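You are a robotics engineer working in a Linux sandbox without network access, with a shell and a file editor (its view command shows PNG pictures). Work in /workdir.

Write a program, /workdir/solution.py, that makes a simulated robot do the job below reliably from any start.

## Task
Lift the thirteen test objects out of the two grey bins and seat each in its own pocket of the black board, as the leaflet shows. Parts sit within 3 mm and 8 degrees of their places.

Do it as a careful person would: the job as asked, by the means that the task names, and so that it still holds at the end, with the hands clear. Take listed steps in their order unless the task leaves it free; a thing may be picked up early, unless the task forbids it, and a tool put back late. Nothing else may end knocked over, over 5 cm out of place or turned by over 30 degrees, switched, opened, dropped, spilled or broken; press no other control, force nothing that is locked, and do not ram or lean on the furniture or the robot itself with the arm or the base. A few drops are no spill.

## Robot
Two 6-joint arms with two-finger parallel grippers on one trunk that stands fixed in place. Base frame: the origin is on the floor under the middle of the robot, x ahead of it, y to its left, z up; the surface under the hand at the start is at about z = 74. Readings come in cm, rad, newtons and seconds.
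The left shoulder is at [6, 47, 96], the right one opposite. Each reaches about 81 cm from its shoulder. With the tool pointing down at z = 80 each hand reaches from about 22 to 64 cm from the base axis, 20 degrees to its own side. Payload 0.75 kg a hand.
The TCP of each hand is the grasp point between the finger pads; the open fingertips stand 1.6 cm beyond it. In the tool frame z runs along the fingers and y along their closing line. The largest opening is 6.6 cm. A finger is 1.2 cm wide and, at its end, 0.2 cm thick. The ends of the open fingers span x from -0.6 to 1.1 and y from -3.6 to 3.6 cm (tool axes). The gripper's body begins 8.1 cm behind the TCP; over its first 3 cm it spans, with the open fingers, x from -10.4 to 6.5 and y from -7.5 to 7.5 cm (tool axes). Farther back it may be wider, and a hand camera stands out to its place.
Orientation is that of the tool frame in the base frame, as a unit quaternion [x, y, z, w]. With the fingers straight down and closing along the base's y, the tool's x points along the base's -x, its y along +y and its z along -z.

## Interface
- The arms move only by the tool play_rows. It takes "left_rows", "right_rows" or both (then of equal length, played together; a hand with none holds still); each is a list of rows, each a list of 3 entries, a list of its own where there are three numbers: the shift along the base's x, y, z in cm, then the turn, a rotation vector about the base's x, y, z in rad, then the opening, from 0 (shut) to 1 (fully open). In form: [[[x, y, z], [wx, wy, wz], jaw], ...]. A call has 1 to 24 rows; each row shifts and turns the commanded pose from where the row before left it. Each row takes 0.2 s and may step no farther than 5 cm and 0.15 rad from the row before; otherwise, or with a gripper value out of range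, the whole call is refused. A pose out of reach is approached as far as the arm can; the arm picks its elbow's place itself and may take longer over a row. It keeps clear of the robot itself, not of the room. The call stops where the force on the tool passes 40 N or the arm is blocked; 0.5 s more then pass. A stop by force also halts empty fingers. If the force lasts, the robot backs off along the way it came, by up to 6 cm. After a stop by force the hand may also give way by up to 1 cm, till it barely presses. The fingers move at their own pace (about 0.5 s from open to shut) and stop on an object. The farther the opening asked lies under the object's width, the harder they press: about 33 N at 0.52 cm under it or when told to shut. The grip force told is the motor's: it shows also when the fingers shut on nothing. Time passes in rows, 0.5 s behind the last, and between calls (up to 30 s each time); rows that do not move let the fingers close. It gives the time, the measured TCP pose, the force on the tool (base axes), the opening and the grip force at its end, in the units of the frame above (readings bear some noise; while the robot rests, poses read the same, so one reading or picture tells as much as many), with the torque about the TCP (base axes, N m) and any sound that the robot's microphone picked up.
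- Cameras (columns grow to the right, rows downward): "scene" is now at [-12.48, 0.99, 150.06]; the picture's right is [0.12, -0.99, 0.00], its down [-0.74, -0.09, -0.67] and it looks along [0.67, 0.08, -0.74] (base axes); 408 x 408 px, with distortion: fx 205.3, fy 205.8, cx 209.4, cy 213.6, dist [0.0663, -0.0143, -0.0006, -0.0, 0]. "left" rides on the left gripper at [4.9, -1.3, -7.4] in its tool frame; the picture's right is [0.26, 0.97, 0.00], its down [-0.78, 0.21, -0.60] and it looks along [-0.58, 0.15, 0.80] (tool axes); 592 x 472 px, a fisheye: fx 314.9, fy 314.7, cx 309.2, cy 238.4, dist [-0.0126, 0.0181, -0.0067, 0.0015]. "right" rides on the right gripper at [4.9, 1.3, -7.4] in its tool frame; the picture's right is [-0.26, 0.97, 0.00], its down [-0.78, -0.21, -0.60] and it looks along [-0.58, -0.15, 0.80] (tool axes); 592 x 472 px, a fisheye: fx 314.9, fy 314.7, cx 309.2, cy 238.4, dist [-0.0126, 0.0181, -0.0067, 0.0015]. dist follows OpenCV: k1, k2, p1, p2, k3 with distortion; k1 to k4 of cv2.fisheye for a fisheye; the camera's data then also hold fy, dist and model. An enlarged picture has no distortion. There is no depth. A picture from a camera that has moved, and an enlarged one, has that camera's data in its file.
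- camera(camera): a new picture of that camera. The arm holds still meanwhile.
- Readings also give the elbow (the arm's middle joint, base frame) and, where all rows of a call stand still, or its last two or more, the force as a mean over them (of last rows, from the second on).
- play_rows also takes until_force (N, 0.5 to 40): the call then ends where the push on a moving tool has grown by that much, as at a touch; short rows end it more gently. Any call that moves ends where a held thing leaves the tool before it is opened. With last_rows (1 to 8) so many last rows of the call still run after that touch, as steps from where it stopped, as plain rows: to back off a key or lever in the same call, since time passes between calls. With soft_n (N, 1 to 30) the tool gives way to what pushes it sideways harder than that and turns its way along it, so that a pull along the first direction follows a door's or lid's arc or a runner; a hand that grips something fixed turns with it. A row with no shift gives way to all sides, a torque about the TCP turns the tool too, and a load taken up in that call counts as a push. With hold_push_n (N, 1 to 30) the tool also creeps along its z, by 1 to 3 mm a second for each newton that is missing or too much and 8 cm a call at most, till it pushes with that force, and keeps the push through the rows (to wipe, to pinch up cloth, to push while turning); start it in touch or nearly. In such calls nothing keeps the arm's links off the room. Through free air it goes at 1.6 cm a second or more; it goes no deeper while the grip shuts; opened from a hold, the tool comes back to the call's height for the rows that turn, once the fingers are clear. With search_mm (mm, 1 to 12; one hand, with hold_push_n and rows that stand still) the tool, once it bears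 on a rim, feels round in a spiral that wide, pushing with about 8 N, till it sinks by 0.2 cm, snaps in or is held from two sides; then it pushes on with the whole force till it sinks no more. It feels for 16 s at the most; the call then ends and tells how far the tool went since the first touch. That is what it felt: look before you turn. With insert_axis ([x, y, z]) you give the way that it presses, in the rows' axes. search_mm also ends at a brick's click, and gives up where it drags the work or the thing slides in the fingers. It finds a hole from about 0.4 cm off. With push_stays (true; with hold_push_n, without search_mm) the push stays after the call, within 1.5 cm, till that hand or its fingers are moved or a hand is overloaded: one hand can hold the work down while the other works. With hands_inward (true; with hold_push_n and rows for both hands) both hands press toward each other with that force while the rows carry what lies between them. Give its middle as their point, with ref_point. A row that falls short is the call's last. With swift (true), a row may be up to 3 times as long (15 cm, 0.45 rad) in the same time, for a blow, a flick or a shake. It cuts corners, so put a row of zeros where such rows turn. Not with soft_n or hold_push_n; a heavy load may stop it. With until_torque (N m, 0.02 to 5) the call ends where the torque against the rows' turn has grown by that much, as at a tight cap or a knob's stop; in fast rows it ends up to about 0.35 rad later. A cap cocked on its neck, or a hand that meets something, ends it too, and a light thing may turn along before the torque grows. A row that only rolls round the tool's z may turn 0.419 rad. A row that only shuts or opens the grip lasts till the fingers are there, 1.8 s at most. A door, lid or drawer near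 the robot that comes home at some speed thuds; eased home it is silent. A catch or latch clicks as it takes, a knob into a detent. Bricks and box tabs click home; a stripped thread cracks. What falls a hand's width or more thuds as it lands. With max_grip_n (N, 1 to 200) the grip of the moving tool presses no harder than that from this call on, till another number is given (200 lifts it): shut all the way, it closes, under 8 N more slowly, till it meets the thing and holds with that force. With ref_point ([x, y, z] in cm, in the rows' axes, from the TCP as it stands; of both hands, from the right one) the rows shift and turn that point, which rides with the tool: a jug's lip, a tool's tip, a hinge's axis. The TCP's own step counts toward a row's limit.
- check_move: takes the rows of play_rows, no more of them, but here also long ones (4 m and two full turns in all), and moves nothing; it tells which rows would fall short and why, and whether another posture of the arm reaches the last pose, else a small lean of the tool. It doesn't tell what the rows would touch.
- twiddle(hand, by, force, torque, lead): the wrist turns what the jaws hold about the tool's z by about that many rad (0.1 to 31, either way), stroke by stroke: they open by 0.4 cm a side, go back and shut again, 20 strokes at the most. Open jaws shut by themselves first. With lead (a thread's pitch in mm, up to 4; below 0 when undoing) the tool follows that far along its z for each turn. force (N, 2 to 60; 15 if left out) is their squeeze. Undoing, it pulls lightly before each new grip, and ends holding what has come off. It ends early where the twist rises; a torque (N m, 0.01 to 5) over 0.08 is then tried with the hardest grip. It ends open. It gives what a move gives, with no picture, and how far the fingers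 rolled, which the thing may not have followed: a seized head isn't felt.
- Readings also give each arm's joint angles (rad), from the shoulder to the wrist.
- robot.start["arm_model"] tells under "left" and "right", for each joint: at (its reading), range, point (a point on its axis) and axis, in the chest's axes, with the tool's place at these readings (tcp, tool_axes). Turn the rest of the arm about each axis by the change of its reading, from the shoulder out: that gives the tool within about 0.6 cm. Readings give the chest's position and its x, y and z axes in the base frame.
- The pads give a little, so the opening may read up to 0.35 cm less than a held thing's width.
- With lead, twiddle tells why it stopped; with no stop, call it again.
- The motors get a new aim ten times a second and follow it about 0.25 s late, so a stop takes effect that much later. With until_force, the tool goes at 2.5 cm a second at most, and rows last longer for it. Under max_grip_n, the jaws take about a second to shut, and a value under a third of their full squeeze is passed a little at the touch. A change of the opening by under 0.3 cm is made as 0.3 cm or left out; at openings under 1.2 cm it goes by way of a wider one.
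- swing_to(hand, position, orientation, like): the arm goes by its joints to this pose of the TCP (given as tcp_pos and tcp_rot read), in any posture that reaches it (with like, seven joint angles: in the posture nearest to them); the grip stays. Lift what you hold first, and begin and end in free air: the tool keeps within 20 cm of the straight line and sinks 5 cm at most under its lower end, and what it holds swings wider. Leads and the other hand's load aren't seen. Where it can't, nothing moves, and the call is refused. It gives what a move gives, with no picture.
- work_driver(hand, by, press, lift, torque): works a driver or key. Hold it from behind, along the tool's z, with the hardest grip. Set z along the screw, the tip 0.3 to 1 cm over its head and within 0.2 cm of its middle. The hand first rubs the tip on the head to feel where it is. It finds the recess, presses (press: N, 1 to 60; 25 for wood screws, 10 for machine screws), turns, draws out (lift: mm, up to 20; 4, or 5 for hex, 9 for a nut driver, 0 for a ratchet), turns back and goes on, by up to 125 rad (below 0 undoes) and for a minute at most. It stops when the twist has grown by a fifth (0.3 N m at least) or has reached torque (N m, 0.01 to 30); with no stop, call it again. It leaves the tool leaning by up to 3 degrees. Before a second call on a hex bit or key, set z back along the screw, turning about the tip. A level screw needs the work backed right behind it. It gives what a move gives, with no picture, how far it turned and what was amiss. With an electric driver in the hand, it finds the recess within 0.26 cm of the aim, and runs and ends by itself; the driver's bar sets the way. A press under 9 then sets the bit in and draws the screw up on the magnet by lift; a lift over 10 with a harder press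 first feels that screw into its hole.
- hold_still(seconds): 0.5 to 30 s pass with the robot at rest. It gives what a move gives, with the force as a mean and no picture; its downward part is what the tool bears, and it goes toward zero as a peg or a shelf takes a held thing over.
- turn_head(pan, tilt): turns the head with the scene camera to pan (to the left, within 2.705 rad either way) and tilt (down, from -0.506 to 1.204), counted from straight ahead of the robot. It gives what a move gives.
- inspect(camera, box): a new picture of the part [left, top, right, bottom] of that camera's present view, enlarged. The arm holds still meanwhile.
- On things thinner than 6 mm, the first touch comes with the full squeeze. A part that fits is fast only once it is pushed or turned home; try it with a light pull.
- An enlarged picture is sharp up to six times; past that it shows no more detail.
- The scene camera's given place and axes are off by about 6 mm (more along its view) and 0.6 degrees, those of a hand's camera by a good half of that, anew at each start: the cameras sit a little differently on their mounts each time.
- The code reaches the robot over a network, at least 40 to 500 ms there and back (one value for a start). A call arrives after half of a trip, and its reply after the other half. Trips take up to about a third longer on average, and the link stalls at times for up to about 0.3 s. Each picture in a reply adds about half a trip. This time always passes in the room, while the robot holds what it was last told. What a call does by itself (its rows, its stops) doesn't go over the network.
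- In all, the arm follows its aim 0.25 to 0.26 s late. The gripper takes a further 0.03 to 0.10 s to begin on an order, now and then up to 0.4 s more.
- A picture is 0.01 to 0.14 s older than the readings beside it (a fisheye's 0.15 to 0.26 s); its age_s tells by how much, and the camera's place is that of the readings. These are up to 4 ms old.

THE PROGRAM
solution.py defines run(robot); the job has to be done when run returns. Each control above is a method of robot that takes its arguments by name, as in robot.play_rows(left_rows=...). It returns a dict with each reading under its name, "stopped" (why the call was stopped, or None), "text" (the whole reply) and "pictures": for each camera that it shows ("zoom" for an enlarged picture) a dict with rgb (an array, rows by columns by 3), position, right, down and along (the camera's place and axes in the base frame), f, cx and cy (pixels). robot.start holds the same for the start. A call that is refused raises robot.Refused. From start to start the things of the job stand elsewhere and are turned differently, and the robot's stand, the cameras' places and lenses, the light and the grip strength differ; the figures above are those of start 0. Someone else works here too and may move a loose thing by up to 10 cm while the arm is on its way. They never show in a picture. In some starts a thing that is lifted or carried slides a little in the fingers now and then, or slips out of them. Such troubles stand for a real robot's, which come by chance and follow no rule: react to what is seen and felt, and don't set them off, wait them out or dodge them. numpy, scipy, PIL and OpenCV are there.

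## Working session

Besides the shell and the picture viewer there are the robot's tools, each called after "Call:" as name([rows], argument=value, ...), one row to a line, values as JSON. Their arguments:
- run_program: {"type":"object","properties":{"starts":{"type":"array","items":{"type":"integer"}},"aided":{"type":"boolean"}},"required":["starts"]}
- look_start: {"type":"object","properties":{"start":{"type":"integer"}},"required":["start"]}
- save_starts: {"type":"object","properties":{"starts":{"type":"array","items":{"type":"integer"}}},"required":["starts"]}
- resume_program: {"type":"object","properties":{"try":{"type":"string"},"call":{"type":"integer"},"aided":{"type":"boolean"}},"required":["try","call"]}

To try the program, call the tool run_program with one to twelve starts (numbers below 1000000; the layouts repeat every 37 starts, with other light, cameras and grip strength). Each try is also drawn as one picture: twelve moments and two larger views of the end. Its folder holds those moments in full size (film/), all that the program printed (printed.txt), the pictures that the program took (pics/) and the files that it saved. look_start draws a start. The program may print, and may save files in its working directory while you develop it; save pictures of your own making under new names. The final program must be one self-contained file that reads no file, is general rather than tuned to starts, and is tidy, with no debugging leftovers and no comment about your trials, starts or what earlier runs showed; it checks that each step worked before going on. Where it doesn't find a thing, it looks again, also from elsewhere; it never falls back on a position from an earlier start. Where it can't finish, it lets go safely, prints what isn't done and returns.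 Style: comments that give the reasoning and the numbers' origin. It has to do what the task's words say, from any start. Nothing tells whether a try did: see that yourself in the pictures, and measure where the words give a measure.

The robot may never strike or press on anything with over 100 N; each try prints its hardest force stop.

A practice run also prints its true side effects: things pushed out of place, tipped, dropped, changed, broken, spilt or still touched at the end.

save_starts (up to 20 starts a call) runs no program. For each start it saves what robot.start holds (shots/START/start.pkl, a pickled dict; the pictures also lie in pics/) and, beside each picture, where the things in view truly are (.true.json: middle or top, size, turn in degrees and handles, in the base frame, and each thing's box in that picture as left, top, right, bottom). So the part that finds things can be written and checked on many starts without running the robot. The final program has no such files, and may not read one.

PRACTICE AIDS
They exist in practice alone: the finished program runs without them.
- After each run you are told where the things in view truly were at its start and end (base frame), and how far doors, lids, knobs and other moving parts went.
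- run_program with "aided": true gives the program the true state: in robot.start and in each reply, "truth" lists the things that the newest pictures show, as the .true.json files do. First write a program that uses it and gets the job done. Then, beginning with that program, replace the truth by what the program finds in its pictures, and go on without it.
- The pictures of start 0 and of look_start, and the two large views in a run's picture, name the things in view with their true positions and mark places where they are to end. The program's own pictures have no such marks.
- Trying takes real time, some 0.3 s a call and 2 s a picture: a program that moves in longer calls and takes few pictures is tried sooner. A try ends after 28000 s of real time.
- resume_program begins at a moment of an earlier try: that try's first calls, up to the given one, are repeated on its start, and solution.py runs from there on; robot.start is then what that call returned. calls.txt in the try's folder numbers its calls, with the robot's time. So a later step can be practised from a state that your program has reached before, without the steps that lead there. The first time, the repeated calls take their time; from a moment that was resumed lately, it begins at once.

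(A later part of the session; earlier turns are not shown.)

```bash
cd /workdir && cat src/p1_geometry.py src/p2_models.py
```

```text
import itertools

import cv2
import numpy as np
from scipy.linalg import block_diag
from scipy.spatial import ConvexHull
from scipy.spatial.transform import Rotation

# ----------------------------------------------------------------------------------------------
# Geometry. Lengths are in cm, poses are 4 x 4 matrices.
# ----------------------------------------------------------------------------------------------

UP = np.array([0.0, 0.0, 1.0])
DEG = np.pi / 180


def unit(v):
    return v / np.maximum(np.linalg.norm(v, axis=-1, keepdims=True), 1e-12)


def turn(rotvec):
    return Rotation.from_rotvec(rotvec).as_matrix()


def about(axis, angle):
    return turn(np.multiply.outer(angle, np.eye(3)[axis]))


def pose(R=np.eye(3), t=(0, 0, 0)):
    """One pose or a stack of them, as with the functions below."""
    T = np.zeros(np.broadcast_shapes(np.shape(R)[:-2], np.shape(t)[:-1]) + (4, 4))
    T[..., :3, :3], T[..., :3, 3], T[..., 3, 3] = R, t, 1
    return T


def flat_pose(x, y, z, yaw):
    return pose(about(2, yaw), (x, y, z))


def inverse(T):
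    return np.linalg.inv(T)


def moved(T, points):
    return points @ T[..., :3, :3].swapaxes(-1, -2) + (T[:3, 3] if T.ndim == 2 else T[:, None, :3, 3])


def shifted(T, shift):
    return pose(T[..., :3, :3], T[..., :3, 3] + shift)


def nudged(T, step):
    """T shifted by step[:3] and turned about its own origin by the rotation vector step[3:]."""
    return pose(turn(step[..., 3:]) @ T[..., :3, :3], T[..., :3, 3] + step[..., :3])


def gap(T, base):
    """The step for which nudged(base, step) is T."""
    rotation = Rotation.from_matrix(T[..., :3, :3] @ base[..., :3, :3].swapaxes(-1, -2))
    return np.concatenate([T[..., :3, 3] - base[..., :3, 3], rotation.as_rotvec()], -1)


def carried(T, lever):
    """Maps a small step in T's own axes to the step, in outer axes, of a point `lever` away from T."""
    M = np.zeros(np.shape(lever)[:-1] + (6, 6))
    M[..., :3, :3] = M[..., 3:, 3:] = T[..., :3, :3]
    M[..., :3, 3:] = np.cross(T[..., :3, :3], np.asarray(lever)[..., None], axis=-2)
    return M


def length(v):
    return np.linalg.norm(v, axis=-1)


def ring(a, b=None, n=48, span=2 * np.pi):
    angle = np.linspace(0, span, n, endpoint=span < 6)
    return np.c_[a * np.cos(angle), (a if b is None else b) * np.sin(angle)]


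def rectangle(w, h, y=0.0):
    return np.array([[w, h], [-w, h], [-w, -h], [w, -h]]) / 2 + [0, y]


def at_height(outline, z):
    return np.c_[outline, np.full(len(outline), z)]


def side_normals(outline):
    """Outward normals of the sides of an anticlockwise outline; side i starts at corner i."""
    along = unit(np.roll(outline, -1, 0) - outline)
    return np.c_[along[:, 1], -along[:, 0]]


def grown(outline, by):
    after = side_normals(outline)
    before = np.roll(after, 1, 0)
    return outline + by * (after + before) / (1 + (after * before).sum(1))[:, None]


def inside(outline, points):
    a, b = outline, np.roll(outline, -1, 0)
    x, y = points[:, :1], points[:, 1:2]
    crosses = (a[:, 1] > y) != (b[:, 1] > y)
    slope = (b[:, 0] - a[:, 0]) / np.where(a[:, 1] == b[:, 1], 1, b[:, 1] - a[:, 1])
    return (crosses & (x < a[:, 0] + (y - a[:, 1]) * slope)).sum(1) % 2 == 1


def along_lines(starts, ends, step):
    """Points about `step` apart on straight lines, their directions and the line each is on."""
    total = np.r_[0, np.cumsum(length(ends - starts))]
    count = max(int(total[-1] / step), 1)
    s = (np.arange(count) + 0.5) * total[-1] / count
    line = np.searchsorted(total, s) - 1
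    direction = unit(ends - starts)[line]
    return starts[line] + direction * (s - total[line])[:, None], direction, line


def along_loop(outline, z, step):
    corners = at_height(outline, z)
    return along_lines(corners, np.roll(corners, -1, 0), step)


class Convex:
    """A convex lump, kept as its face planes: it hides things and is kept clear of."""

    def __init__(self, corners, planes=None):
        self.corners = np.asarray(corners, float)
        if planes is None:
            hull = ConvexHull(self.corners)
            self.corners = self.corners[hull.vertices]
            planes = np.unique(hull.equations.round(5), axis=0)
        self.planes = planes
        self.centre = (self.corners.min(0) + self.corners.max(0)) / 2
        self.radius = np.linalg.norm(self.corners - self.centre, axis=1).max()

    def at(self, T):
        normals = self.planes[:, :3] @ T[:3, :3].T
        return Convex(moved(T, self.corners), np.c_[normals, self.planes[:, 3] - normals @ T[:3, 3]])

    def distance(self, points):
        """Distance to the farthest face plane: exact beside a face, too small beside an edge."""
        return (points @ self.planes[:, :3].T + self.planes[:, 3]).max(-1)

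    def hides(self, eye, points, margin):
        """Which lines of sight from eye to points pass through the lump grown by margin."""
        sight, to_centre = points - eye, self.centre - eye
        share = np.clip(sight @ to_centre / (sight * sight).sum(1), 0, 1)
        near = np.linalg.norm(sight * share[:, None] - to_centre, axis=1) < self.radius + max(margin, 0) * 2
        if near.any():
            height = self.planes[:, :3] @ eye + self.planes[:, 3] - margin
            rate = sight[near] @ self.planes[:, :3].T
            meet = -height / np.where(np.abs(rate) < 1e-9, 1e-9, rate)
            enter = np.where(rate < 0, meet, 0).max(1)
            leave = np.where(rate >= 0, meet, 1).min(1)
            near[near] = enter < np.minimum(leave, 1)
        return near


def hidden(lumps, eye, points, margin):
    result = np.zeros(len(points), bool)
    for lump in lumps:
        result |= lump.hides(eye, points, margin)
    return result


# ----------------------------------------------------------------------------------------------
# The kit. Its dimensions were measured by fitting these models to enlarged pictures. Only shapes
# are given here: where anything stands is always taken from the pictures.
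# ----------------------------------------------------------------------------------------------

TABLE_Z = 74.0
BEVEL = 0.05  # the parts' edges are broken by this much, which shrinks their outlines

# An edge sample carries a key: the way log(RGB) changes from outside to inside. As a difference
# of logarithms it doesn't depend on exposure or colour cast. The zero key takes any change.
ANY, DARKER, LIGHTER = np.zeros(3), -np.ones(3) / 3 ** 0.5, np.ones(3) / 3 ** 0.5


def chroma(rgb):
    logs = np.log(np.asarray(rgb, np.float32) + 12)  # 12 keeps the grain of black from growing
    return logs - logs.mean(-1, keepdims=True)


def edge_samples(eye, points, directions, outward, keys, keep=True):
    """Rows of point, direction and key; the direction is such that direction x sight is outward."""
    sign = np.sign((np.cross(directions, points - eye) * outward).sum(1, keepdims=True) + 1e-12)
    rows = np.c_[points, directions * sign, np.broadcast_to(keys, points.shape)]
    return rows[np.broadcast_to(keep, len(rows))]


class Solid:
    """A test object, in a frame at half its height with z up as it sits in its pocket.

    downs: the directions that can point down when it lies on something flat.
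    pinches: (closing axis, middle of the two contacts, width, cost) of the ways to grip it.
    """

    axial = False  # looks the same at any turn about z

    def __init__(self, name, rgb, outline, height, lumps, downs, pinches):
        self.name, self.outline, self.height, self.lumps = name, outline, height, lumps
        self.chroma = chroma(rgb)
        self.coloured = np.linalg.norm(self.chroma) > 0.2
        self.key = unit(self.chroma) if self.coloured else ANY
        self.hull = Convex(np.vstack([lump.corners for lump in lumps]))
        self.downs = [-UP] + [unit(np.array(d, float)) for d in downs]
        self.pinches = [(unit(np.array(a, float)), np.array(m, float), w, c) for a, m, w, c in pinches]
        self.twins = self.find_twins()
        spins = about(2, np.arange(0, 360, 10) * DEG) if self.axial else [np.eye(3)]
        self.turns = pose(np.array([spin @ twin for twin in self.twins for spin in spins]))

    def find_twins(self):
        """The turns after which the solid looks the same."""
        spins = [turn(UP * a) for a in np.arange(0, 360, 30) * DEG]
        tips = [turn(np.array(v) * 90 * DEG) for v in
                ((0, 0, 0), (2, 0, 0), (1, 0, 0), (-1, 0, 0), (0, 1, 0), (0, -1, 0))]
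        corners = self.hull.corners
        return [R for R in (s @ t for t in tips for s in spins[:1 if self.axial else None])
                if np.abs(self.hull.distance(corners @ R.T)).max() < 0.03]

    def like(self, T, other):
        """Of the poses that look the same as T, the one least turned from `other`."""
        options = [T[:3, :3] @ twin for twin in self.twins]
        if self.axial:
            spins = [R.T @ other[:3, :3] for R in options]
            options = [R @ turn(UP * np.arctan2(s[1, 0] - s[0, 1], s[0, 0] + s[1, 1]))
                       for R, s in zip(options, spins)]
        return pose(max(options, key=lambda R: np.trace(R.T @ other[:3, :3])), T[:3, 3])

    def resting(self, down, x, y, floor, yaw):
        """The pose on a level floor with the direction `down` pointing down."""
        tip = Rotation.align_vectors([-UP], [down])[0].as_matrix()
        return pose(turn(UP * yaw) @ tip, (x, y, floor + (self.hull.corners @ down).max()))

    def yaws(self, down, step):
        """The turns about the vertical that give different looks, about `step` apart."""
        if self.axial and abs(down[2]) > 0.9:
            return np.zeros(1)
        order = sum(twin @ down @ down > 0.99 for twin in self.twins)
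        order = len(self.twins) if self.axial else order
        return np.linspace(0, 2 * np.pi / order, int(np.ceil(2 * np.pi / order / step)), endpoint=False)

    def edges(self, eye, step):
        rows = self.raw_edges(eye, step)
        if len(self.lumps) > 1:
            rows = rows[~hidden(self.lumps, eye, rows[:, :3], -0.08)]
            # An outline seen against the solid itself shows no change of colour.
            beside = rows[:, :3] + 0.15 * unit(np.cross(rows[:, 3:6], rows[:, :3] - eye))
            rows[hidden(self.lumps, eye, beside + 8 * unit(beside - eye), 0), 6:] = ANY
        return rows

    def creases(self, eye, points, directions, a, b, sharp=True):
        """Samples of the visible edges between faces with the normals a and b."""
        sight = eye - points
        sees_a, sees_b = (sight * a).sum(1) > 0, (sight * b).sum(1) > 0
        rim = sees_a != sees_b
        # A broken edge shows as an outline where its bevel meets the face that is seen more steeply.
        flatter = np.where((np.abs((sight * a).sum(1)) < np.abs((sight * b).sum(1)))[:, None], a, b)
        inward = -unit(a + b - flatter * ((a + b) * flatter).sum(1, keepdims=True))
        points = points + BEVEL * inward * (rim & sharp)[:, None]
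        return edge_samples(eye, points, directions, a + b, self.key * rim[:, None],
                            rim | (sharp & sees_a))


class Prism(Solid):
    def __init__(self, name, rgb, outline, height, downs, pinches, pieces=None):
        lumps = [Convex(np.vstack([at_height(p, height / 2), at_height(p, -height / 2)]))
                 for p in pieces or [outline[::1 + len(outline) // 24]]]
        super().__init__(name, rgb, outline, height, lumps, downs, pinches)

    def raw_edges(self, eye, step):
        sides, half = at_height(side_normals(self.outline), 0), self.height / 2
        rows = []
        for end in (1, -1):
            points, directions, side = along_loop(self.outline, end * half, step)
            rows.append(self.creases(eye, points, directions, sides[side], np.tile(end * UP, (len(side), 1))))
        before = np.roll(sides, 1, 0)
        sharp = (sides * before).sum(1) < 0.9
        sight = eye - at_height(self.outline, 0)
        shown = sharp | (((sight * sides).sum(1) > 0) != ((sight * before).sum(1) > 0))
        if shown.any():
            corners = self.outline[shown]
            points, directions, i = along_lines(at_height(corners, -half), at_height(corners, half), step)
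            rows.append(self.creases(eye, points, directions, sides[shown][i], before[shown][i], sharp[shown][i]))
        return np.vstack(rows)


class Turned(Solid):
    """A lathe-turned solid. Its profile runs from foot to top as (radius, height above the foot).

    It is convex between the profile's points `cuts`; the rings at the points `creased` show as lines."""

    axial = True

    def __init__(self, name, rgb, profile, cuts, creased, pinches):
        height = profile[-1][1]
        self.profile, self.creased = np.array(profile, float) - [0, height / 2], creased
        lumps = [Convex(np.vstack([at_height(ring(r, n=16), z) for r, z in self.profile[a:b + 1]]))
                 for a, b in zip([0] + cuts, cuts + [len(profile)])]
        super().__init__(name, rgb, ring(self.profile[:, 0].max()), height, lumps, [(1, 0, 0)], pinches)

    def raw_edges(self, eye, step):
        slopes = np.vstack([[0, -1], side_normals(self.profile)[:-1], [0, 1]])
        rows = []

        def swept(radial, z, angle):
            return np.c_[radial * np.cos(angle), radial * np.sin(angle), z + 0 * angle]

        for i, ((r, z), a, b) in enumerate(zip(self.profile, slopes[:-1], slopes[1:])):
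            angle = np.linspace(0, 2 * np.pi, int(2 * np.pi * r / step) + 1, endpoint=False)
            points, sight = swept(r, z, angle), eye - swept(r, z, angle)
            na, nb = swept(*a, angle), swept(*b, angle)
            sees_a, sees_b = (sight * na).sum(1) > 0, (sight * nb).sum(1) > 0
            rim = (sees_a != sees_b) & (a[0] * b[1] - a[1] * b[0] > 0)
            rows.append(edge_samples(eye, points, swept(1, 0, angle + np.pi / 2), na + nb, self.key * rim[:, None],
                                     rim | (sees_a & sees_b & (i in self.creased))))
        # The sides' outlines lie where the surface's normal is square to the line of sight.
        points, along, i = along_lines(at_height(self.profile[:-1], 0), at_height(self.profile[1:], 0), step)
        r, z, nr, nz = points[:, 0], points[:, 1], slopes[i + 1, 0], slopes[i + 1, 1]
        cosine = (r - nz * (eye[2] - z) / np.maximum(nr, 1e-6)) / max(np.hypot(eye[0], eye[1]), 1e-6)
        for side in (1, -1):
            angle = np.arctan2(eye[1], eye[0]) + side * np.arccos(np.clip(cosine, -1, 1))
            rows.append(edge_samples(eye, swept(r, z, angle), swept(along[:, 0], along[:, 1], angle),
                                     swept(nr, nz, angle), self.key, np.abs(cosine) < 1))
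        return np.vstack(rows)


class Ball(Solid):
    axial = True

    def __init__(self, name, rgb, radius):
        self.radius = radius
        shell = np.vstack([at_height(ring(radius * np.cos(a), n=12), radius * np.sin(a))
                           for a in np.linspace(-88, 88, 9) * DEG])
        super().__init__(name, rgb, ring(radius), 2 * radius, [Convex(shell)], [],
                         [((0, 1, 0), (0, 0, 0), 2 * radius, 0)])
        self.turns = pose(np.array([about(2, spin * DEG) @ about(1, tip * DEG)
                                    for spin in range(0, 360, 10) for tip in range(-60, 61, 5)]))

    def like(self, T, other):
        return pose(other[:3, :3], T[:3, 3])

    def raw_edges(self, eye, step):
        share = self.radius / np.linalg.norm(eye)
        across = np.linalg.svd(eye[None])[2][1:]
        outward = ring(1, n=int(2 * np.pi * self.radius / step)) @ across
        points = eye * share ** 2 + outward * self.radius * np.sqrt(1 - share ** 2)
        return edge_samples(eye, points, np.cross(unit(eye), outward), outward, self.key)


def block_pinches(height, *ways):
    """Pinches across an upright block at (angle, x, y, width, cost), and one from end to end.

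    The pads take it 2.3 cm above its foot, which keeps the fingertips off the board as it is
    seated, or at half height, which suits a block that has to be stood up again."""
    return [((np.cos(a * DEG), np.sin(a * DEG), 0), (x, y, z), w, cost + extra)
            for a, x, y, w, cost in ways for z, extra in ((2.3 - height / 2, 0), (0, 1))]


def box(name, rgb, length, width, height):
    downs = [(1, 0, 0), (0, 1, 0)] if length != width else []
    pinches = block_pinches(height, (0, 0, 0, length, 0.3 * (length > width)), (90, 0, 0, width, 0))
    return Prism(name, rgb, rectangle(length, width), height, downs, pinches + [(UP, (0, 0, 0), height, 0)])


def make_solids():
    arm = np.array([[2.2, -0.8], [2.2, 0.8], [0.8, 0.8]])
    cross = np.vstack([arm @ turn(UP * k * np.pi / 2)[:2, :2].T for k in range(4)])
    tee = np.array([[2.2, -0.8], [2.2, 0.8], [-2.2, 0.8], [-2.2, -0.8],
                    [-0.8, -0.8], [-0.8, -2.4], [0.8, -2.4], [0.8, -0.8]])
    triangle = ring(2.6, n=3) @ turn(UP * np.pi / 2)[:2, :2].T
    half_round = ring(2.3, n=17, span=np.pi) - [0, 1.0]
    return [
        Prism("oval block", (68, 150, 147), ring(2.4, 1.4), 3.0, [(0, 1, 0)],
              block_pinches(3.0, (90, 0, 0, 2.8, 0), (0, 0, 0, 4.8, 1), (70, 0, 0, 3.1, 2.5), (20, 0, 0, 4.6, 3),
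                            (55, 0, 0, 3.5, 4)) + [(UP, (0, 0, 0), 3.0, 0)]),
        Prism("triangle block", (78, 145, 95), triangle, 3.2, [(0, -1, 0)],
              block_pinches(3.2, (90, 0, 0.65, 3.9, 0)) + [(UP, (0, 0, 0), 3.2, 0)]),
        Turned("small skittle", (190, 187, 180),
               [(1.25, 0), (1.35, 0.1), (1.35, 3.0), (1.15, 3.7), (0.62, 4.45), (0.62, 4.7),
                (0.9, 5.3), (0.88, 5.85), (0.55, 6.4)], [4, 5], [4, 5], [((0, 1, 0), (0, 0, -0.8), 2.7, 0)]),
        Prism("cross block", (195, 163, 60), cross, 3.2, [(1, 0, 0), (1, 1, 0)],
              block_pinches(3.2, (0, 0, 0, 4.4, 0), (45, 0.7, -0.7, 4.24, 4)) + [(UP, (0, 0, 0), 3.2, 0)],
              [rectangle(4.4, 1.6), rectangle(1.6, 4.4)]),
        box("test bar", (130, 90, 68), 4.8, 2.1, 3.0),
        Ball("wooden ball", (205, 117, 95), 2.1),
        Prism("t-shaped block", (114, 82, 140), tee, 3.2, [(0, 1, 0), (0, -1, 0), (1, 0, 0), (1.6, -1.4, 0)],
              block_pinches(3.2, (0, 0, 0, 4.4, 0), (90, 0, -0.8, 3.2, 0)) + [(UP, (0, -0.3, 0), 3.2, 0)],
              [rectangle(4.4, 1.6), rectangle(1.6, 3.2, -0.8)]),
        Turned("wooden spool", (180, 146, 107),
               [(1.55, 0), (1.7, 0.15), (1.7, 1.3), (1.0, 1.6), (1.0, 2.8), (1.7, 3.1), (1.7, 4.25), (1.55, 4.4)],
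               [3, 4], [1, 2, 5, 6], [((0, 1, 0), (0, 0, 1.5), 3.4, 0), (UP, (0, 0, 0), 4.4, 0)]),
        box("test cube", (175, 69, 63), 3.2, 3.2, 3.2),
        box("rubber slab", (103, 104, 112), 5.0, 1.4, 2.8),
        Prism("hexagon block", (69, 100, 160), ring(2.0, n=6), 3.4, [(0, 1, 0)],
              block_pinches(3.4, (90, 0, 0, 3.46, 0), (0, 0, 0, 4.0, 2)) + [(UP, (0, 0, 0), 3.4, 0)]),
        Prism("half-round block", (200, 135, 148), half_round, 3.2, [(0, -1, 0), (0, 1, 0)],
              block_pinches(3.2, (90, 0, 0.15, 2.3, 0), (0, 0, -0.8, 4.6, 3)) + [(UP, (0, 0, 0), 3.2, 0)]),
        Turned("steel cylinder", (118, 122, 125), [(0.88, 0), (1.0, 0.12), (1.0, 4.68), (0.88, 4.8)], [], [1, 2],
               [((0, 1, 0), (0, 0, 1.0), 2.0, 0), ((0, 1, 0), (0, 0, 0), 2.0, 0.5)]),
    ]


SOLIDS = make_solids()  # in the leaflet's order: far row, middle row, near row, each from the right


class Board:
    """The black board, in a frame in the middle of its top: x to the robot's right, y away from it."""

    name = "board"
    TOP_Z, DEPTH, PLAY, CHAMFER, PITCH = 75.8, 1.17, 0.075, 0.15, 7.0
    RGB = (58, 60, 64)

    def __init__(self):
        self.outline = rectangle(35, 21)
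        self.lumps = [Convex(np.vstack([at_height(self.outline, z) for z in (0, TABLE_Z - self.TOP_Z)]))]
        places = [(x * self.PITCH, y * self.PITCH) for y, count in ((1, 4), (0, 5), (-1, 4))
                  for x in (count - 1) / 2 - np.arange(count)]
        self.places = dict(zip(SOLIDS, np.array(places)))
        # The ball's pocket is narrower than the ball, which only dips into it.
        self.pockets = {s: grown(s.outline, -0.1 if isinstance(s, Ball) else self.PLAY) + place
                        for s, place in self.places.items()}
        self.filled = set()

    def seat(self, solid):
        return pose(t=(*self.places[solid], solid.height / 2 - self.DEPTH))

    def edges(self, eye, step):
        points, directions, side = along_loop(self.outline, 0, 2 * step)
        outward = at_height(side_normals(self.outline)[side], 0)
        points[((eye - points) * outward).sum(1) > 0, 2] = TABLE_Z - self.TOP_Z  # a near side shows its foot
        rows = [edge_samples(eye, points, directions, outward, DARKER)]
        for solid, wall in self.pockets.items():
            if solid in self.filled:
                continue
            floor_key = solid.key if solid.coloured else LIGHTER
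            mouth, normals = grown(wall, self.CHAMFER), at_height(side_normals(wall), 0)

            def seen_through(outline, z, p):
                return inside(outline, p + (eye - p) * ((z - p[:, 2]) / (eye[2] - p[:, 2]))[:, None])

            for outline, z in ((mouth, 0), (wall, -self.CHAMFER), (wall, -self.DEPTH)):
                points, directions, side = along_loop(outline, z, step)
                lean = ((eye - points) * normals[side]).sum(1) / (eye[2] - z)
                # Over the near rim the coloured floor shows, or else the dark far wall.
                over_floor = seen_through(wall, -self.DEPTH, points)
                keys = np.where(((lean > 0) & over_floor | (z == -self.DEPTH))[:, None], floor_key, DARKER)
                if z == 0:  # seen flatter than 45 degrees, the chamfer hides itself
                    keep = lean > 1
                elif z == -self.CHAMFER:
                    keep = seen_through(mouth, 0, points) & (np.abs(lean) > 0.1)
                else:
                    keep = seen_through(mouth, 0, points) & seen_through(wall, -self.CHAMFER, points) & (lean < -0.1)
                rows.append(edge_samples(eye, points, directions, normals[side], keys, keep))
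        return np.vstack(rows)


class Bin:
    """A grey bin with sloping walls, in a frame in the middle of its floor, with the board's axes."""

    name = "bin"
    FLOOR_Z, DEPTH, WALL, OFFSET = 74.4, 4.02, 0.28, 33.5

    def __init__(self):
        self.floor, self.rim = rectangle(23.86, 24.84), rectangle(27.96, 28.9)
        loops = [at_height(self.floor, 0), at_height(grown(self.floor, 0.1), TABLE_Z - self.FLOOR_Z),
                 at_height(self.rim, self.DEPTH), at_height(grown(self.rim, -self.WALL), self.DEPTH)]
        self.lumps = [Convex(np.vstack([loop[[i - 1, i]] for loop in loops])) for i in range(4)]

    def edges(self, eye, step):
        # The rim's top is a light stripe: lighter than the walls inside it, and it stands out
        # against the table by its cooler colour.
        points, directions, side = along_loop(self.rim, self.DEPTH, 2 * step)
        outward = at_height(side_normals(self.rim)[side], 0)
        cooler = unit(np.array([-0.5, -0.3, 0.8]))
        return np.vstack([edge_samples(eye, points, directions, outward, cooler),
                          edge_samples(eye, points - self.WALL * outward, directions, outward, DARKER)])


class Gripper:
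    """The hand in the tool frame. A finger is a wedge whose tip is 1 cm wide and 0.17 cm thick."""

    name = "fingers"
    FULL, TIP_Z = 6.6, 1.72
    PAD = np.array([0.3, 0, 1.0])  # the point between the pads that is put on a pinch
    # Cuts across a finger: z, the span in x, and the span outward from the pad.
    CUTS = np.array([(TIP_Z, -0.17, 0.83, 0.0, 0.17), (-3.6, -2.0, 1.9, 0.49, 2.5), (-4.6, -2.7, 2.65, 0.58, 2.75),
                     (-5.4, -2.7, 2.65, 0.65, 2.75), (-6.0, -2.0, 2.0, 0.7, 2.75), (-7.6, -2.0, 2.0, 0.7, 2.75)])

    def __init__(self, side):
        self.width = self.FULL
        self.finger = self.corners(self.CUTS)
        self.pieces = [(sign, Convex(self.finger[a:b].reshape(-1, 3) * [1, sign, 1]))
                       for sign in (1, -1) for a, b in ((0, 2), (1, 6))]
        # The rail, the hand camera, the bracket on the other side, and the motor up to the wrist.
        y0, y1 = -1.3 * side - 1.3, -1.3 * side + 1.3
        self.body = np.vstack([self.skin(self.corners(cuts), 1.2) for cuts in (
            [(-7.3, -2.6, 2.6, -7.5, 7.5), (-10, -2.6, 2.6, -7.5, 7.5)],
            [(-6.0, 3.9, 4.6, y0, y1), (-7.3, 3.2, 6.5, y0, y1), (-10, 3.2, 6.5, y0, y1)],
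            [(-8.6, -11.2, -3, -2.5, 2.5), (-13.5, -11.2, -3, -2.5, 2.5)])]
            + [self.skin(self.corners([(-13, -3.5, 3.5, -3.5, 3.5), (-23, -3.5, 3.5, -3.5, 3.5)]), 5)])
        self.finger_skin = np.vstack([self.skin(self.finger[:2], 0.5), self.skin(self.finger[1:], 1.0)])

    @staticmethod
    def corners(cuts):
        return np.array([[(x0, y0, z), (x1, y0, z), (x1, y1, z), (x0, y1, z)] for z, x0, x1, y0, y1 in cuts])

    @staticmethod
    def skin(cuts, step):
        """Points about `step` apart round a stack of four-cornered cuts."""
        points = []
        for a, b in zip(cuts[:-1], cuts[1:]):
            for share in np.linspace(0, 1, int(abs(b[0, 2] - a[0, 2]) / step) + 2):
                loop = a + (b - a) * share
                points += [loop, along_lines(loop, np.roll(loop, -1, 0), 1.6 * step)[0]]
        return np.vstack(points)

    def points(self, width):
        finger = self.finger_skin + [0, width / 2, 0]
        return np.vstack([finger, finger * [1, -1, 1], self.body])

    @property
    def lumps(self):
        return [piece.at(pose(t=(0, sign * self.width / 2, 0))) for sign, piece in self.pieces]

    def edges(self, eye, step):
        """The three lines that outline each open finger's end in the hand camera."""
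        tip, root = self.finger[0], self.finger[1]
        points, directions, line = along_lines(np.array([tip[2], tip[1], tip[0]]),
                                               np.array([tip[2] + 0.65 * (root[2] - tip[2]), tip[0], root[0]]), step)
        outward = np.array([(1, 1, 0), (0, -1, 1), (-1, -1, 0)])[line]
        return np.vstack([edge_samples(eye, (points + [0, self.width / 2, 0]) * mirror, directions * mirror,
                                       outward * mirror, DARKER) for mirror in ([1, 1, 1], [1, -1, 1])])
```

```bash
cd /workdir && cat src/p3_vision.py
```

```text
# ----------------------------------------------------------------------------------------------
# Vision. There is no depth, so poses come from laying the models' edges on the pictures' edges.
# ----------------------------------------------------------------------------------------------

FIXED = np.full(6, 1e-4)


def spread(shift, angle):
    """Standard deviations of a pose, from one or three in cm and one or three in degrees."""
    return np.maximum(np.r_[np.broadcast_to(shift, 3), np.broadcast_to(angle, 3) * DEG], 1e-4)


class Body:
    """A model, or a camera, at an uncertain pose. A fit moves T, held toward `expected`."""

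    def __init__(self, model, T, sigma=FIXED):
        self.model, self.T, self.expected = model, T, T
        self.prior = self.covariance = np.diag(sigma ** 2) if sigma.ndim == 1 else sigma
        self.support = self.shown = 0.0  # shares of its edge samples: found of those in view, in view of all

    @property
    def lumps(self):
        return [lump.at(self.T) for lump in self.model.lumps]


class View:
    """One picture with its lens."""

    BINS = 12  # directions that edges are sorted into for coarse searches

    def __init__(self, picture):
        self.rgb = np.asarray(picture["rgb"])
        self.size = np.array(self.rgb.shape[1::-1])
        self.f = np.array([picture["f"], picture.get("fy", picture["f"])])
        self.centre = np.array([picture["cx"], picture["cy"]]) - 0.5  # given for pixel corners
        self.fisheye = picture["dist"] if picture.get("model") == "fisheye" else None
        u, _, v = np.linalg.svd(np.c_[picture["right"], picture["down"], picture["along"]])
        self.given = pose(u @ v, picture["position"])
        self.smooth = cv2.GaussianBlur(self.rgb.astype(np.float32), (0, 0), 0.8)
        self.small = cv2.pyrDown(self.smooth)
        logs = np.log(self.small + 12)
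        self.slopes = [cv2.Sobel(logs, -1, dx, 1 - dx, scale=1 / 4) for dx in (1, 0)]
        self.maps, self.white = {}, np.zeros(3)
        # Most of a picture is plain, so its median slope is that of its grain.
        self.grain = np.median(length(self.smooth[2::3, ::3] - self.smooth[:-2:3, ::3]))

    def pixels(self, camera, points):
        local = (points - camera[:3, 3]) @ camera[:3, :3]
        if self.fisheye is None:
            scale = 1 / np.maximum(local[..., 2], 1e-3)
        else:
            off_axis = np.hypot(local[..., 0], local[..., 1]) + 1e-9
            angle = np.minimum(np.arctan2(off_axis, local[..., 2]), 1.5)
            scale = angle * np.polyval([*self.fisheye[::-1], 1], angle ** 2) / off_axis
        return local[..., :2] * scale[..., None] * self.f + self.centre

    def contains(self, uv, border=4):
        return ((uv >= border) & (uv < self.size - 1 - border)).all(-1)

    def colours(self, uv):
        u, v = np.moveaxis(np.clip(uv / 2 + 0.5, 0, self.size // 2 - 1).astype(int), -1, 0)
        return self.small[v, u]

    def edge_map(self, key):
        """For each direction, how clearly an edge with this key lies within 2 px, at half size."""
        if tuple(key) not in self.maps:
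            gx, gy = (-slope @ (key if key.any() else LIGHTER).astype(np.float32) for slope in self.slopes)
            size = np.hypot(gx, gy) + 1e-6
            strength = size ** 2 / (size ** 2 + (0.1 if key.any() else 0.06) ** 2)
            layers = []
            for angle in np.arange(self.BINS) * 2 * np.pi / self.BINS:
                agree = (gx * float(np.cos(angle)) + gy * float(np.sin(angle))) / size
                agree = np.maximum(agree, 0) ** 2 if key.any() else agree ** 2
                layers.append(cv2.dilate(strength * (agree * agree) ** 2, np.ones((3, 3))))
            self.maps[tuple(key)] = cv2.blur(np.dstack(layers), (2, 2), anchor=(0, 0))
        return self.maps[tuple(key)]


class Marks:
    """The edge samples of some bodies that a view should show."""

    def __init__(self, view, camera, bodies, blockers=(), spacing=4):
        self.view, self.camera, eye = view, camera, camera[:3, 3]
        lumps = [body.lumps if len(bodies) > 1 else [] for body in bodies]
        parts, self.totals = [np.zeros((0, 10))], np.ones(len(bodies))
        for i, body in enumerate(bodies):
            local_eye = moved(inverse(body.T), eye)
            rows = body.model.edges(local_eye, np.clip(spacing * np.linalg.norm(local_eye) / view.f[0], 0.1, 0.7))
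            self.totals[i] = max(len(rows), 1)
            rows = np.c_[moved(body.T, rows[:, :3]), rows[:, 3:6] @ body.T[:3, :3].T, rows[:, 6:], np.full(len(rows), i)]
            rows = rows[view.contains(view.pixels(camera, rows[:, :3]))]
            if len(rows):
                others = [lump for k, group in enumerate(lumps) if k != i for lump in group]
                parts.append(rows[~hidden([*others, *blockers], eye, rows[:, :3], 0.12)])
        rows = np.vstack(parts)
        self.points, self.keys, self.owner = rows[:, :3], rows[:, 6:9], rows[:, 9].astype(int)
        self.uv = view.pixels(camera, self.points)
        tangent = unit(view.pixels(camera, self.points + 0.01 * rows[:, 3:6]) - self.uv)
        self.normal = np.c_[tangent[:, 1], -tangent[:, 0]]
        outward = unit(np.cross(rows[:, 3:6], self.points - eye))
        self.gain = ((view.pixels(camera, self.points + 0.01 * outward) - self.uv) * self.normal).sum(1) / 0.01
        self.gradient = outward * self.gain[:, None]  # px across the edge for each cm that the point moves

    def sweep(self, uv):
        """Mean edge strength under the samples, for many trial placings uv[trial, sample]."""
        view, total = self.view, np.zeros(len(uv))
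        direction = np.rint(np.arctan2(self.normal[:, 1], self.normal[:, 0]) / (2 * np.pi) * view.BINS).astype(int)
        u, v = np.moveaxis(np.clip(uv / 2, 0, view.size // 2 - 1).astype(np.int32), -1, 0)
        keys, group = np.unique(self.keys, axis=0, return_inverse=True)
        for k, key in enumerate(keys):
            own = group == k
            total += view.edge_map(key)[v[:, own], u[:, own], direction[own] % view.BINS].sum(1)
        return total / max(len(direction), 1)

    def seek(self, window):
        """The offset across each sample of the likeliest edge within its window, and that edge's strength."""
        steps = np.arange(-int(window.max()) - 3, int(window.max()) + 4.0)
        line = self.uv[:, None] + self.normal[:, None] * steps[:, None]
        aside = self.normal[:, None, ::-1] * [1, -1]
        profile = sum(cv2.remap(self.view.smooth, (line + k * aside).astype(np.float32), None, cv2.INTER_LINEAR,
                                borderMode=cv2.BORDER_REPLICATE) for k in (-1.2, 0, 1.2)) / 3
        # The edge's place is taken from the plain values, because logarithms pull it to the dark side.
        slope = np.linalg.norm(profile[:, 2:] - profile[:, :-2], axis=2)
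        logs = np.log(profile + 12)
        change = logs[:, :-4] - logs[:, 4:]
        size = np.where(self.keys.any(1)[:, None], (change * self.keys[:, None]).sum(2), np.linalg.norm(change, axis=2))
        before, middle, after = slope[:, :-2], slope[:, 1:-1], slope[:, 2:]
        peak = (middle > before) & (middle >= after) & (middle > 2 * self.view.grain) & (size > 0.04)
        strength = np.where(peak, size / (np.abs(size) + 0.15), 0)
        offset = steps[2:-2] + np.clip(0.5 * (before - after) / np.minimum(before - 2 * middle + after, -1e-6), -0.5, 0.5)
        share = np.abs(offset) / window[:, None]
        likely = strength * np.exp(-1.5 * share ** 2) * (share < 1)
        best = np.arange(len(likely)), likely.argmax(1)
        return offset[best], strength[best] * (likely[best] > 0)


def fit(views, camera, bodies, blockers=(), looseness=1.0, rounds=5):
    """Moves the camera and the bodies till their edges lie on the views' (robust Gauss-Newton).

    Edges are first sought as far off as `looseness` times the poses' spreads allow, then ever nearer.
    Blockers are lumps in the camera's frame."""
    every = [*bodies, camera]
    prior = block_diag(*[body.prior for body in every])
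    stiffness = information = np.linalg.inv(prior)
    found, seen, total = np.zeros((3, len(bodies)))
    for narrowing in np.r_[2.5 * looseness * 0.5 ** np.arange(rounds - 1), 0]:
        lumps, rows = [lump.at(camera.T) for lump in blockers], []
        for view in views:
            marks = Marks(view, camera.T, bodies, lumps)
            total = marks.totals
            if len(marks.uv) < 3:
                continue
            J = np.zeros((len(marks.uv), len(every), 6))
            arms = marks.points - np.array([body.T[:3, 3] for body in bodies])[marks.owner]
            J[np.arange(len(J)), marks.owner] = np.c_[marks.gradient, np.cross(arms, marks.gradient)]
            J[:, -1] = -np.c_[marks.gradient, np.cross(marks.points - camera.T[:3, 3], marks.gradient)]
            J = J.reshape(len(J), -1)
            noise = np.hypot(0.4, 0.02 * marks.gain)  # 0.4 px in the picture, 0.2 mm in the models
            window = np.minimum(np.hypot(narrowing * np.sqrt(((J @ prior) * J).sum(1)), 4 * noise), 24)
            rows.append((J, noise, window, marks.owner, *marks.seek(window)))
        if not rows:
            break
        J, noise, window, owner, offset, strength = (np.concatenate(column) for column in zip(*rows))
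        seen = np.bincount(owner, minlength=len(bodies))
        # Neighbouring samples share their errors: a body counts as 40 independent ones at most.
        weight = strength / noise ** 2 * np.minimum(1, 40 / seen[owner])
        pull = stiffness @ np.concatenate([gap(body.expected, body.T) for body in every])
        step = np.zeros(len(prior))
        for _ in range(4):
            robust = weight / (1 + ((offset - J @ step) / (0.4 * window)) ** 2) ** 2
            information = stiffness + J.T @ (J * robust[:, None])
            step = np.linalg.solve(information, pull + J.T @ (robust * offset))
        for body, own in zip(every, step.reshape(-1, 6)):
            body.T = nudged(body.T, own)
        fits = np.minimum(2 * strength, 1) * np.exp(-0.5 * ((offset - J @ step) / (1.5 * noise)) ** 4)
        found = np.bincount(owner, fits, len(bodies))
    covariance = np.linalg.inv(information)
    for i, body in enumerate(every):
        body.covariance = covariance[6 * i:6 * i + 6, 6 * i:6 * i + 6]
    for body, hits, count, full in zip(bodies, found, seen, total):
        body.support, body.shown = hits / max(count, 1), count / full
    return found.sum() / max(seen.sum(), 1)


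def grid(*spans):
    """All combinations of steps within +- reach, for each (reach, step)."""
    return np.array(list(itertools.product(*[np.arange(-int(reach / step), int(reach / step) + 1) * step
                                             for reach, step in spans])))


def aim_camera(view, camera, bodies, blockers, reach):
    """The likeliest few poses of a camera that may be up to `reach` times its spread off.

    Of its six ways to move, only the three that shift the picture most are swept."""
    marks = Marks(view, camera.T, bodies, [lump.at(camera.T) for lump in blockers], spacing=9)
    if len(marks.uv) < 10:
        return []
    ways = np.linalg.cholesky(camera.prior).T
    rates = np.array([view.pixels(nudged(camera.T, 0.01 * way), marks.points) - marks.uv for way in ways]) / 0.01
    mix, sizes, _ = np.linalg.svd(rates.reshape(6, -1) / len(marks.uv) ** 0.5, full_matrices=False)
    trials = grid(*[(reach, max(3 / size, reach / 22)) for size in sizes[:3]])
    trials = trials[length(trials) <= reach] @ mix.T[:3]
    scores = np.concatenate([marks.sweep(marks.uv + np.tensordot(batch, rates, 1))
                             for batch in np.array_split(trials, 1 + len(trials) // 2000)])
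    scores *= 1 - 0.1 * (length(trials) / reach) ** 2
    best = np.argsort(-scores)[:200]
    return distinct(zip(scores[best], nudged(camera.T, trials[best] @ ways)), 3, 0.3)


def best_shift(view, camera, model, T, shifts, blockers=(), spacing=5):
    """The score and pose of the best of some small shifts of a model."""
    marks = Marks(view, camera, [Body(model, T)], blockers, spacing)
    if len(marks.uv) < 0.3 * marks.totals[0]:
        return 0.0, T
    rates = np.array([view.pixels(camera, marks.points + 0.01 * axis) - marks.uv for axis in np.eye(3)]) / 0.01
    scores = marks.sweep(marks.uv + np.tensordot(shifts, rates, 1))
    return scores.max(), shifted(T, shifts[scores.argmax()])


def distinct(candidates, count, apart):
    """The best few of (score, pose) that differ by `apart` cm, counting 1 cm for each 20 degrees."""
    kept = []
    for _, T in sorted(candidates, key=lambda c: -c[0]):
        if all(np.linalg.norm(gap(T, other) * [1, 1, 1, 3, 3, 3]) > apart for other in kept):
            kept.append(T)
        if len(kept) == count:
            break
    return kept


def find_board(view, camera, board):
    """Sweeps the table for the board's pattern of pockets, then fits it."""
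    shifts = np.c_[(flat := grid((5, 0.5), (5, 0.5))), np.zeros(len(flat))]
    candidates = [best_shift(view, camera.T, board, flat_pose(x, y, board.TOP_Z, yaw * DEG), shifts, spacing=3)
                  for x in (45, 55, 65) for y in (-20, -10, 0, 10, 20) for yaw in range(-102, -77, 3)]
    bodies = [Body(board, T, spread((0.5, 0.5, 0.5), (0.5, 0.5, 2))) for T in distinct(candidates, 3, 2)]
    for body in bodies:
        fit([view], Body(None, camera.T), [body])
    return max(bodies, key=lambda body: body.support)


def colour_match(solid, chromas):
    """1 for the solid's own colour, falling off quickly with hue and slowly with saturation."""
    if not solid.coloured:
        return np.exp(-0.5 * (np.linalg.norm(chromas - solid.chroma, axis=-1) / 0.16) ** 4)
    along = chromas @ solid.key
    hue = np.arctan2(np.linalg.norm(chromas - along[..., None] * solid.key, axis=-1), along)
    saturation = np.log(np.maximum(along, 1e-3) / np.linalg.norm(solid.chroma))
    return np.exp(-0.5 * (hue / (16 * DEG)) ** 2 - 0.5 * (saturation / 0.4) ** 2)


def own_colour(view, camera, body, white, blockers):
    """How well the pixels inside the body's outline have its colour."""
    points = np.vstack([moved(body.T, lump.centre + 0.6 * (lump.corners - lump.centre)) for lump in body.model.lumps])
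    points = points[view.contains(view.pixels(camera, points)) & ~hidden(blockers, camera[:3, 3], points, 0)]
    if len(points) < 2:
        return 0.5
    return np.median(colour_match(body.model, chroma(view.colours(view.pixels(camera, points))) - white))


def find_part(solid, view, camera, white, spots, downs, blockers):
    """Candidates for a solid that rests at one of the spots (x, y, floor), refined, the best first."""
    middles = spots + UP * min(solid.height / 2, 1.4)
    uv = view.pixels(camera, middles)
    spots = spots[view.contains(uv) & (colour_match(solid, chroma(view.colours(uv)) - white) > 0.15)]
    if not len(spots):
        return []
    # Within a cell the line of sight changes by 2 degrees either way, so one outline serves all of it.
    cell = 0.07 * np.linalg.norm(spots.mean(0) - camera[:3, 3])
    _, group = np.unique(np.c_[np.floor(spots[:, :2] / cell), spots[:, 2]], axis=0, return_inverse=True)
    candidates = []
    for own in (spots[group == k] for k in range(group.max() + 1)):
        middle = own.mean(0)
        for down in downs:
            candidates += [best_shift(view, camera, solid, solid.resting(down, *middle, yaw), own - middle)
                           for yaw in solid.yaws(down, 12 * DEG)]
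    bodies = [Body(solid, T, spread((0.25, 0.25, 0.03), (0.5, 0.5, 6)))
              for T in distinct([c for c in candidates if c[0] > 0.2], 4 + 2 * len(downs), 0.9)]
    in_camera = [lump.at(inverse(camera)) for lump in blockers]
    for body in bodies:
        fit([view], Body(None, camera), [body], in_camera, rounds=4)
        body.score = body.support * min(1, 0.4 + body.shown) * (0.4 + 0.6 * own_colour(view, camera, body, white, blockers))
    return sorted(bodies, key=lambda body: -body.score)
```

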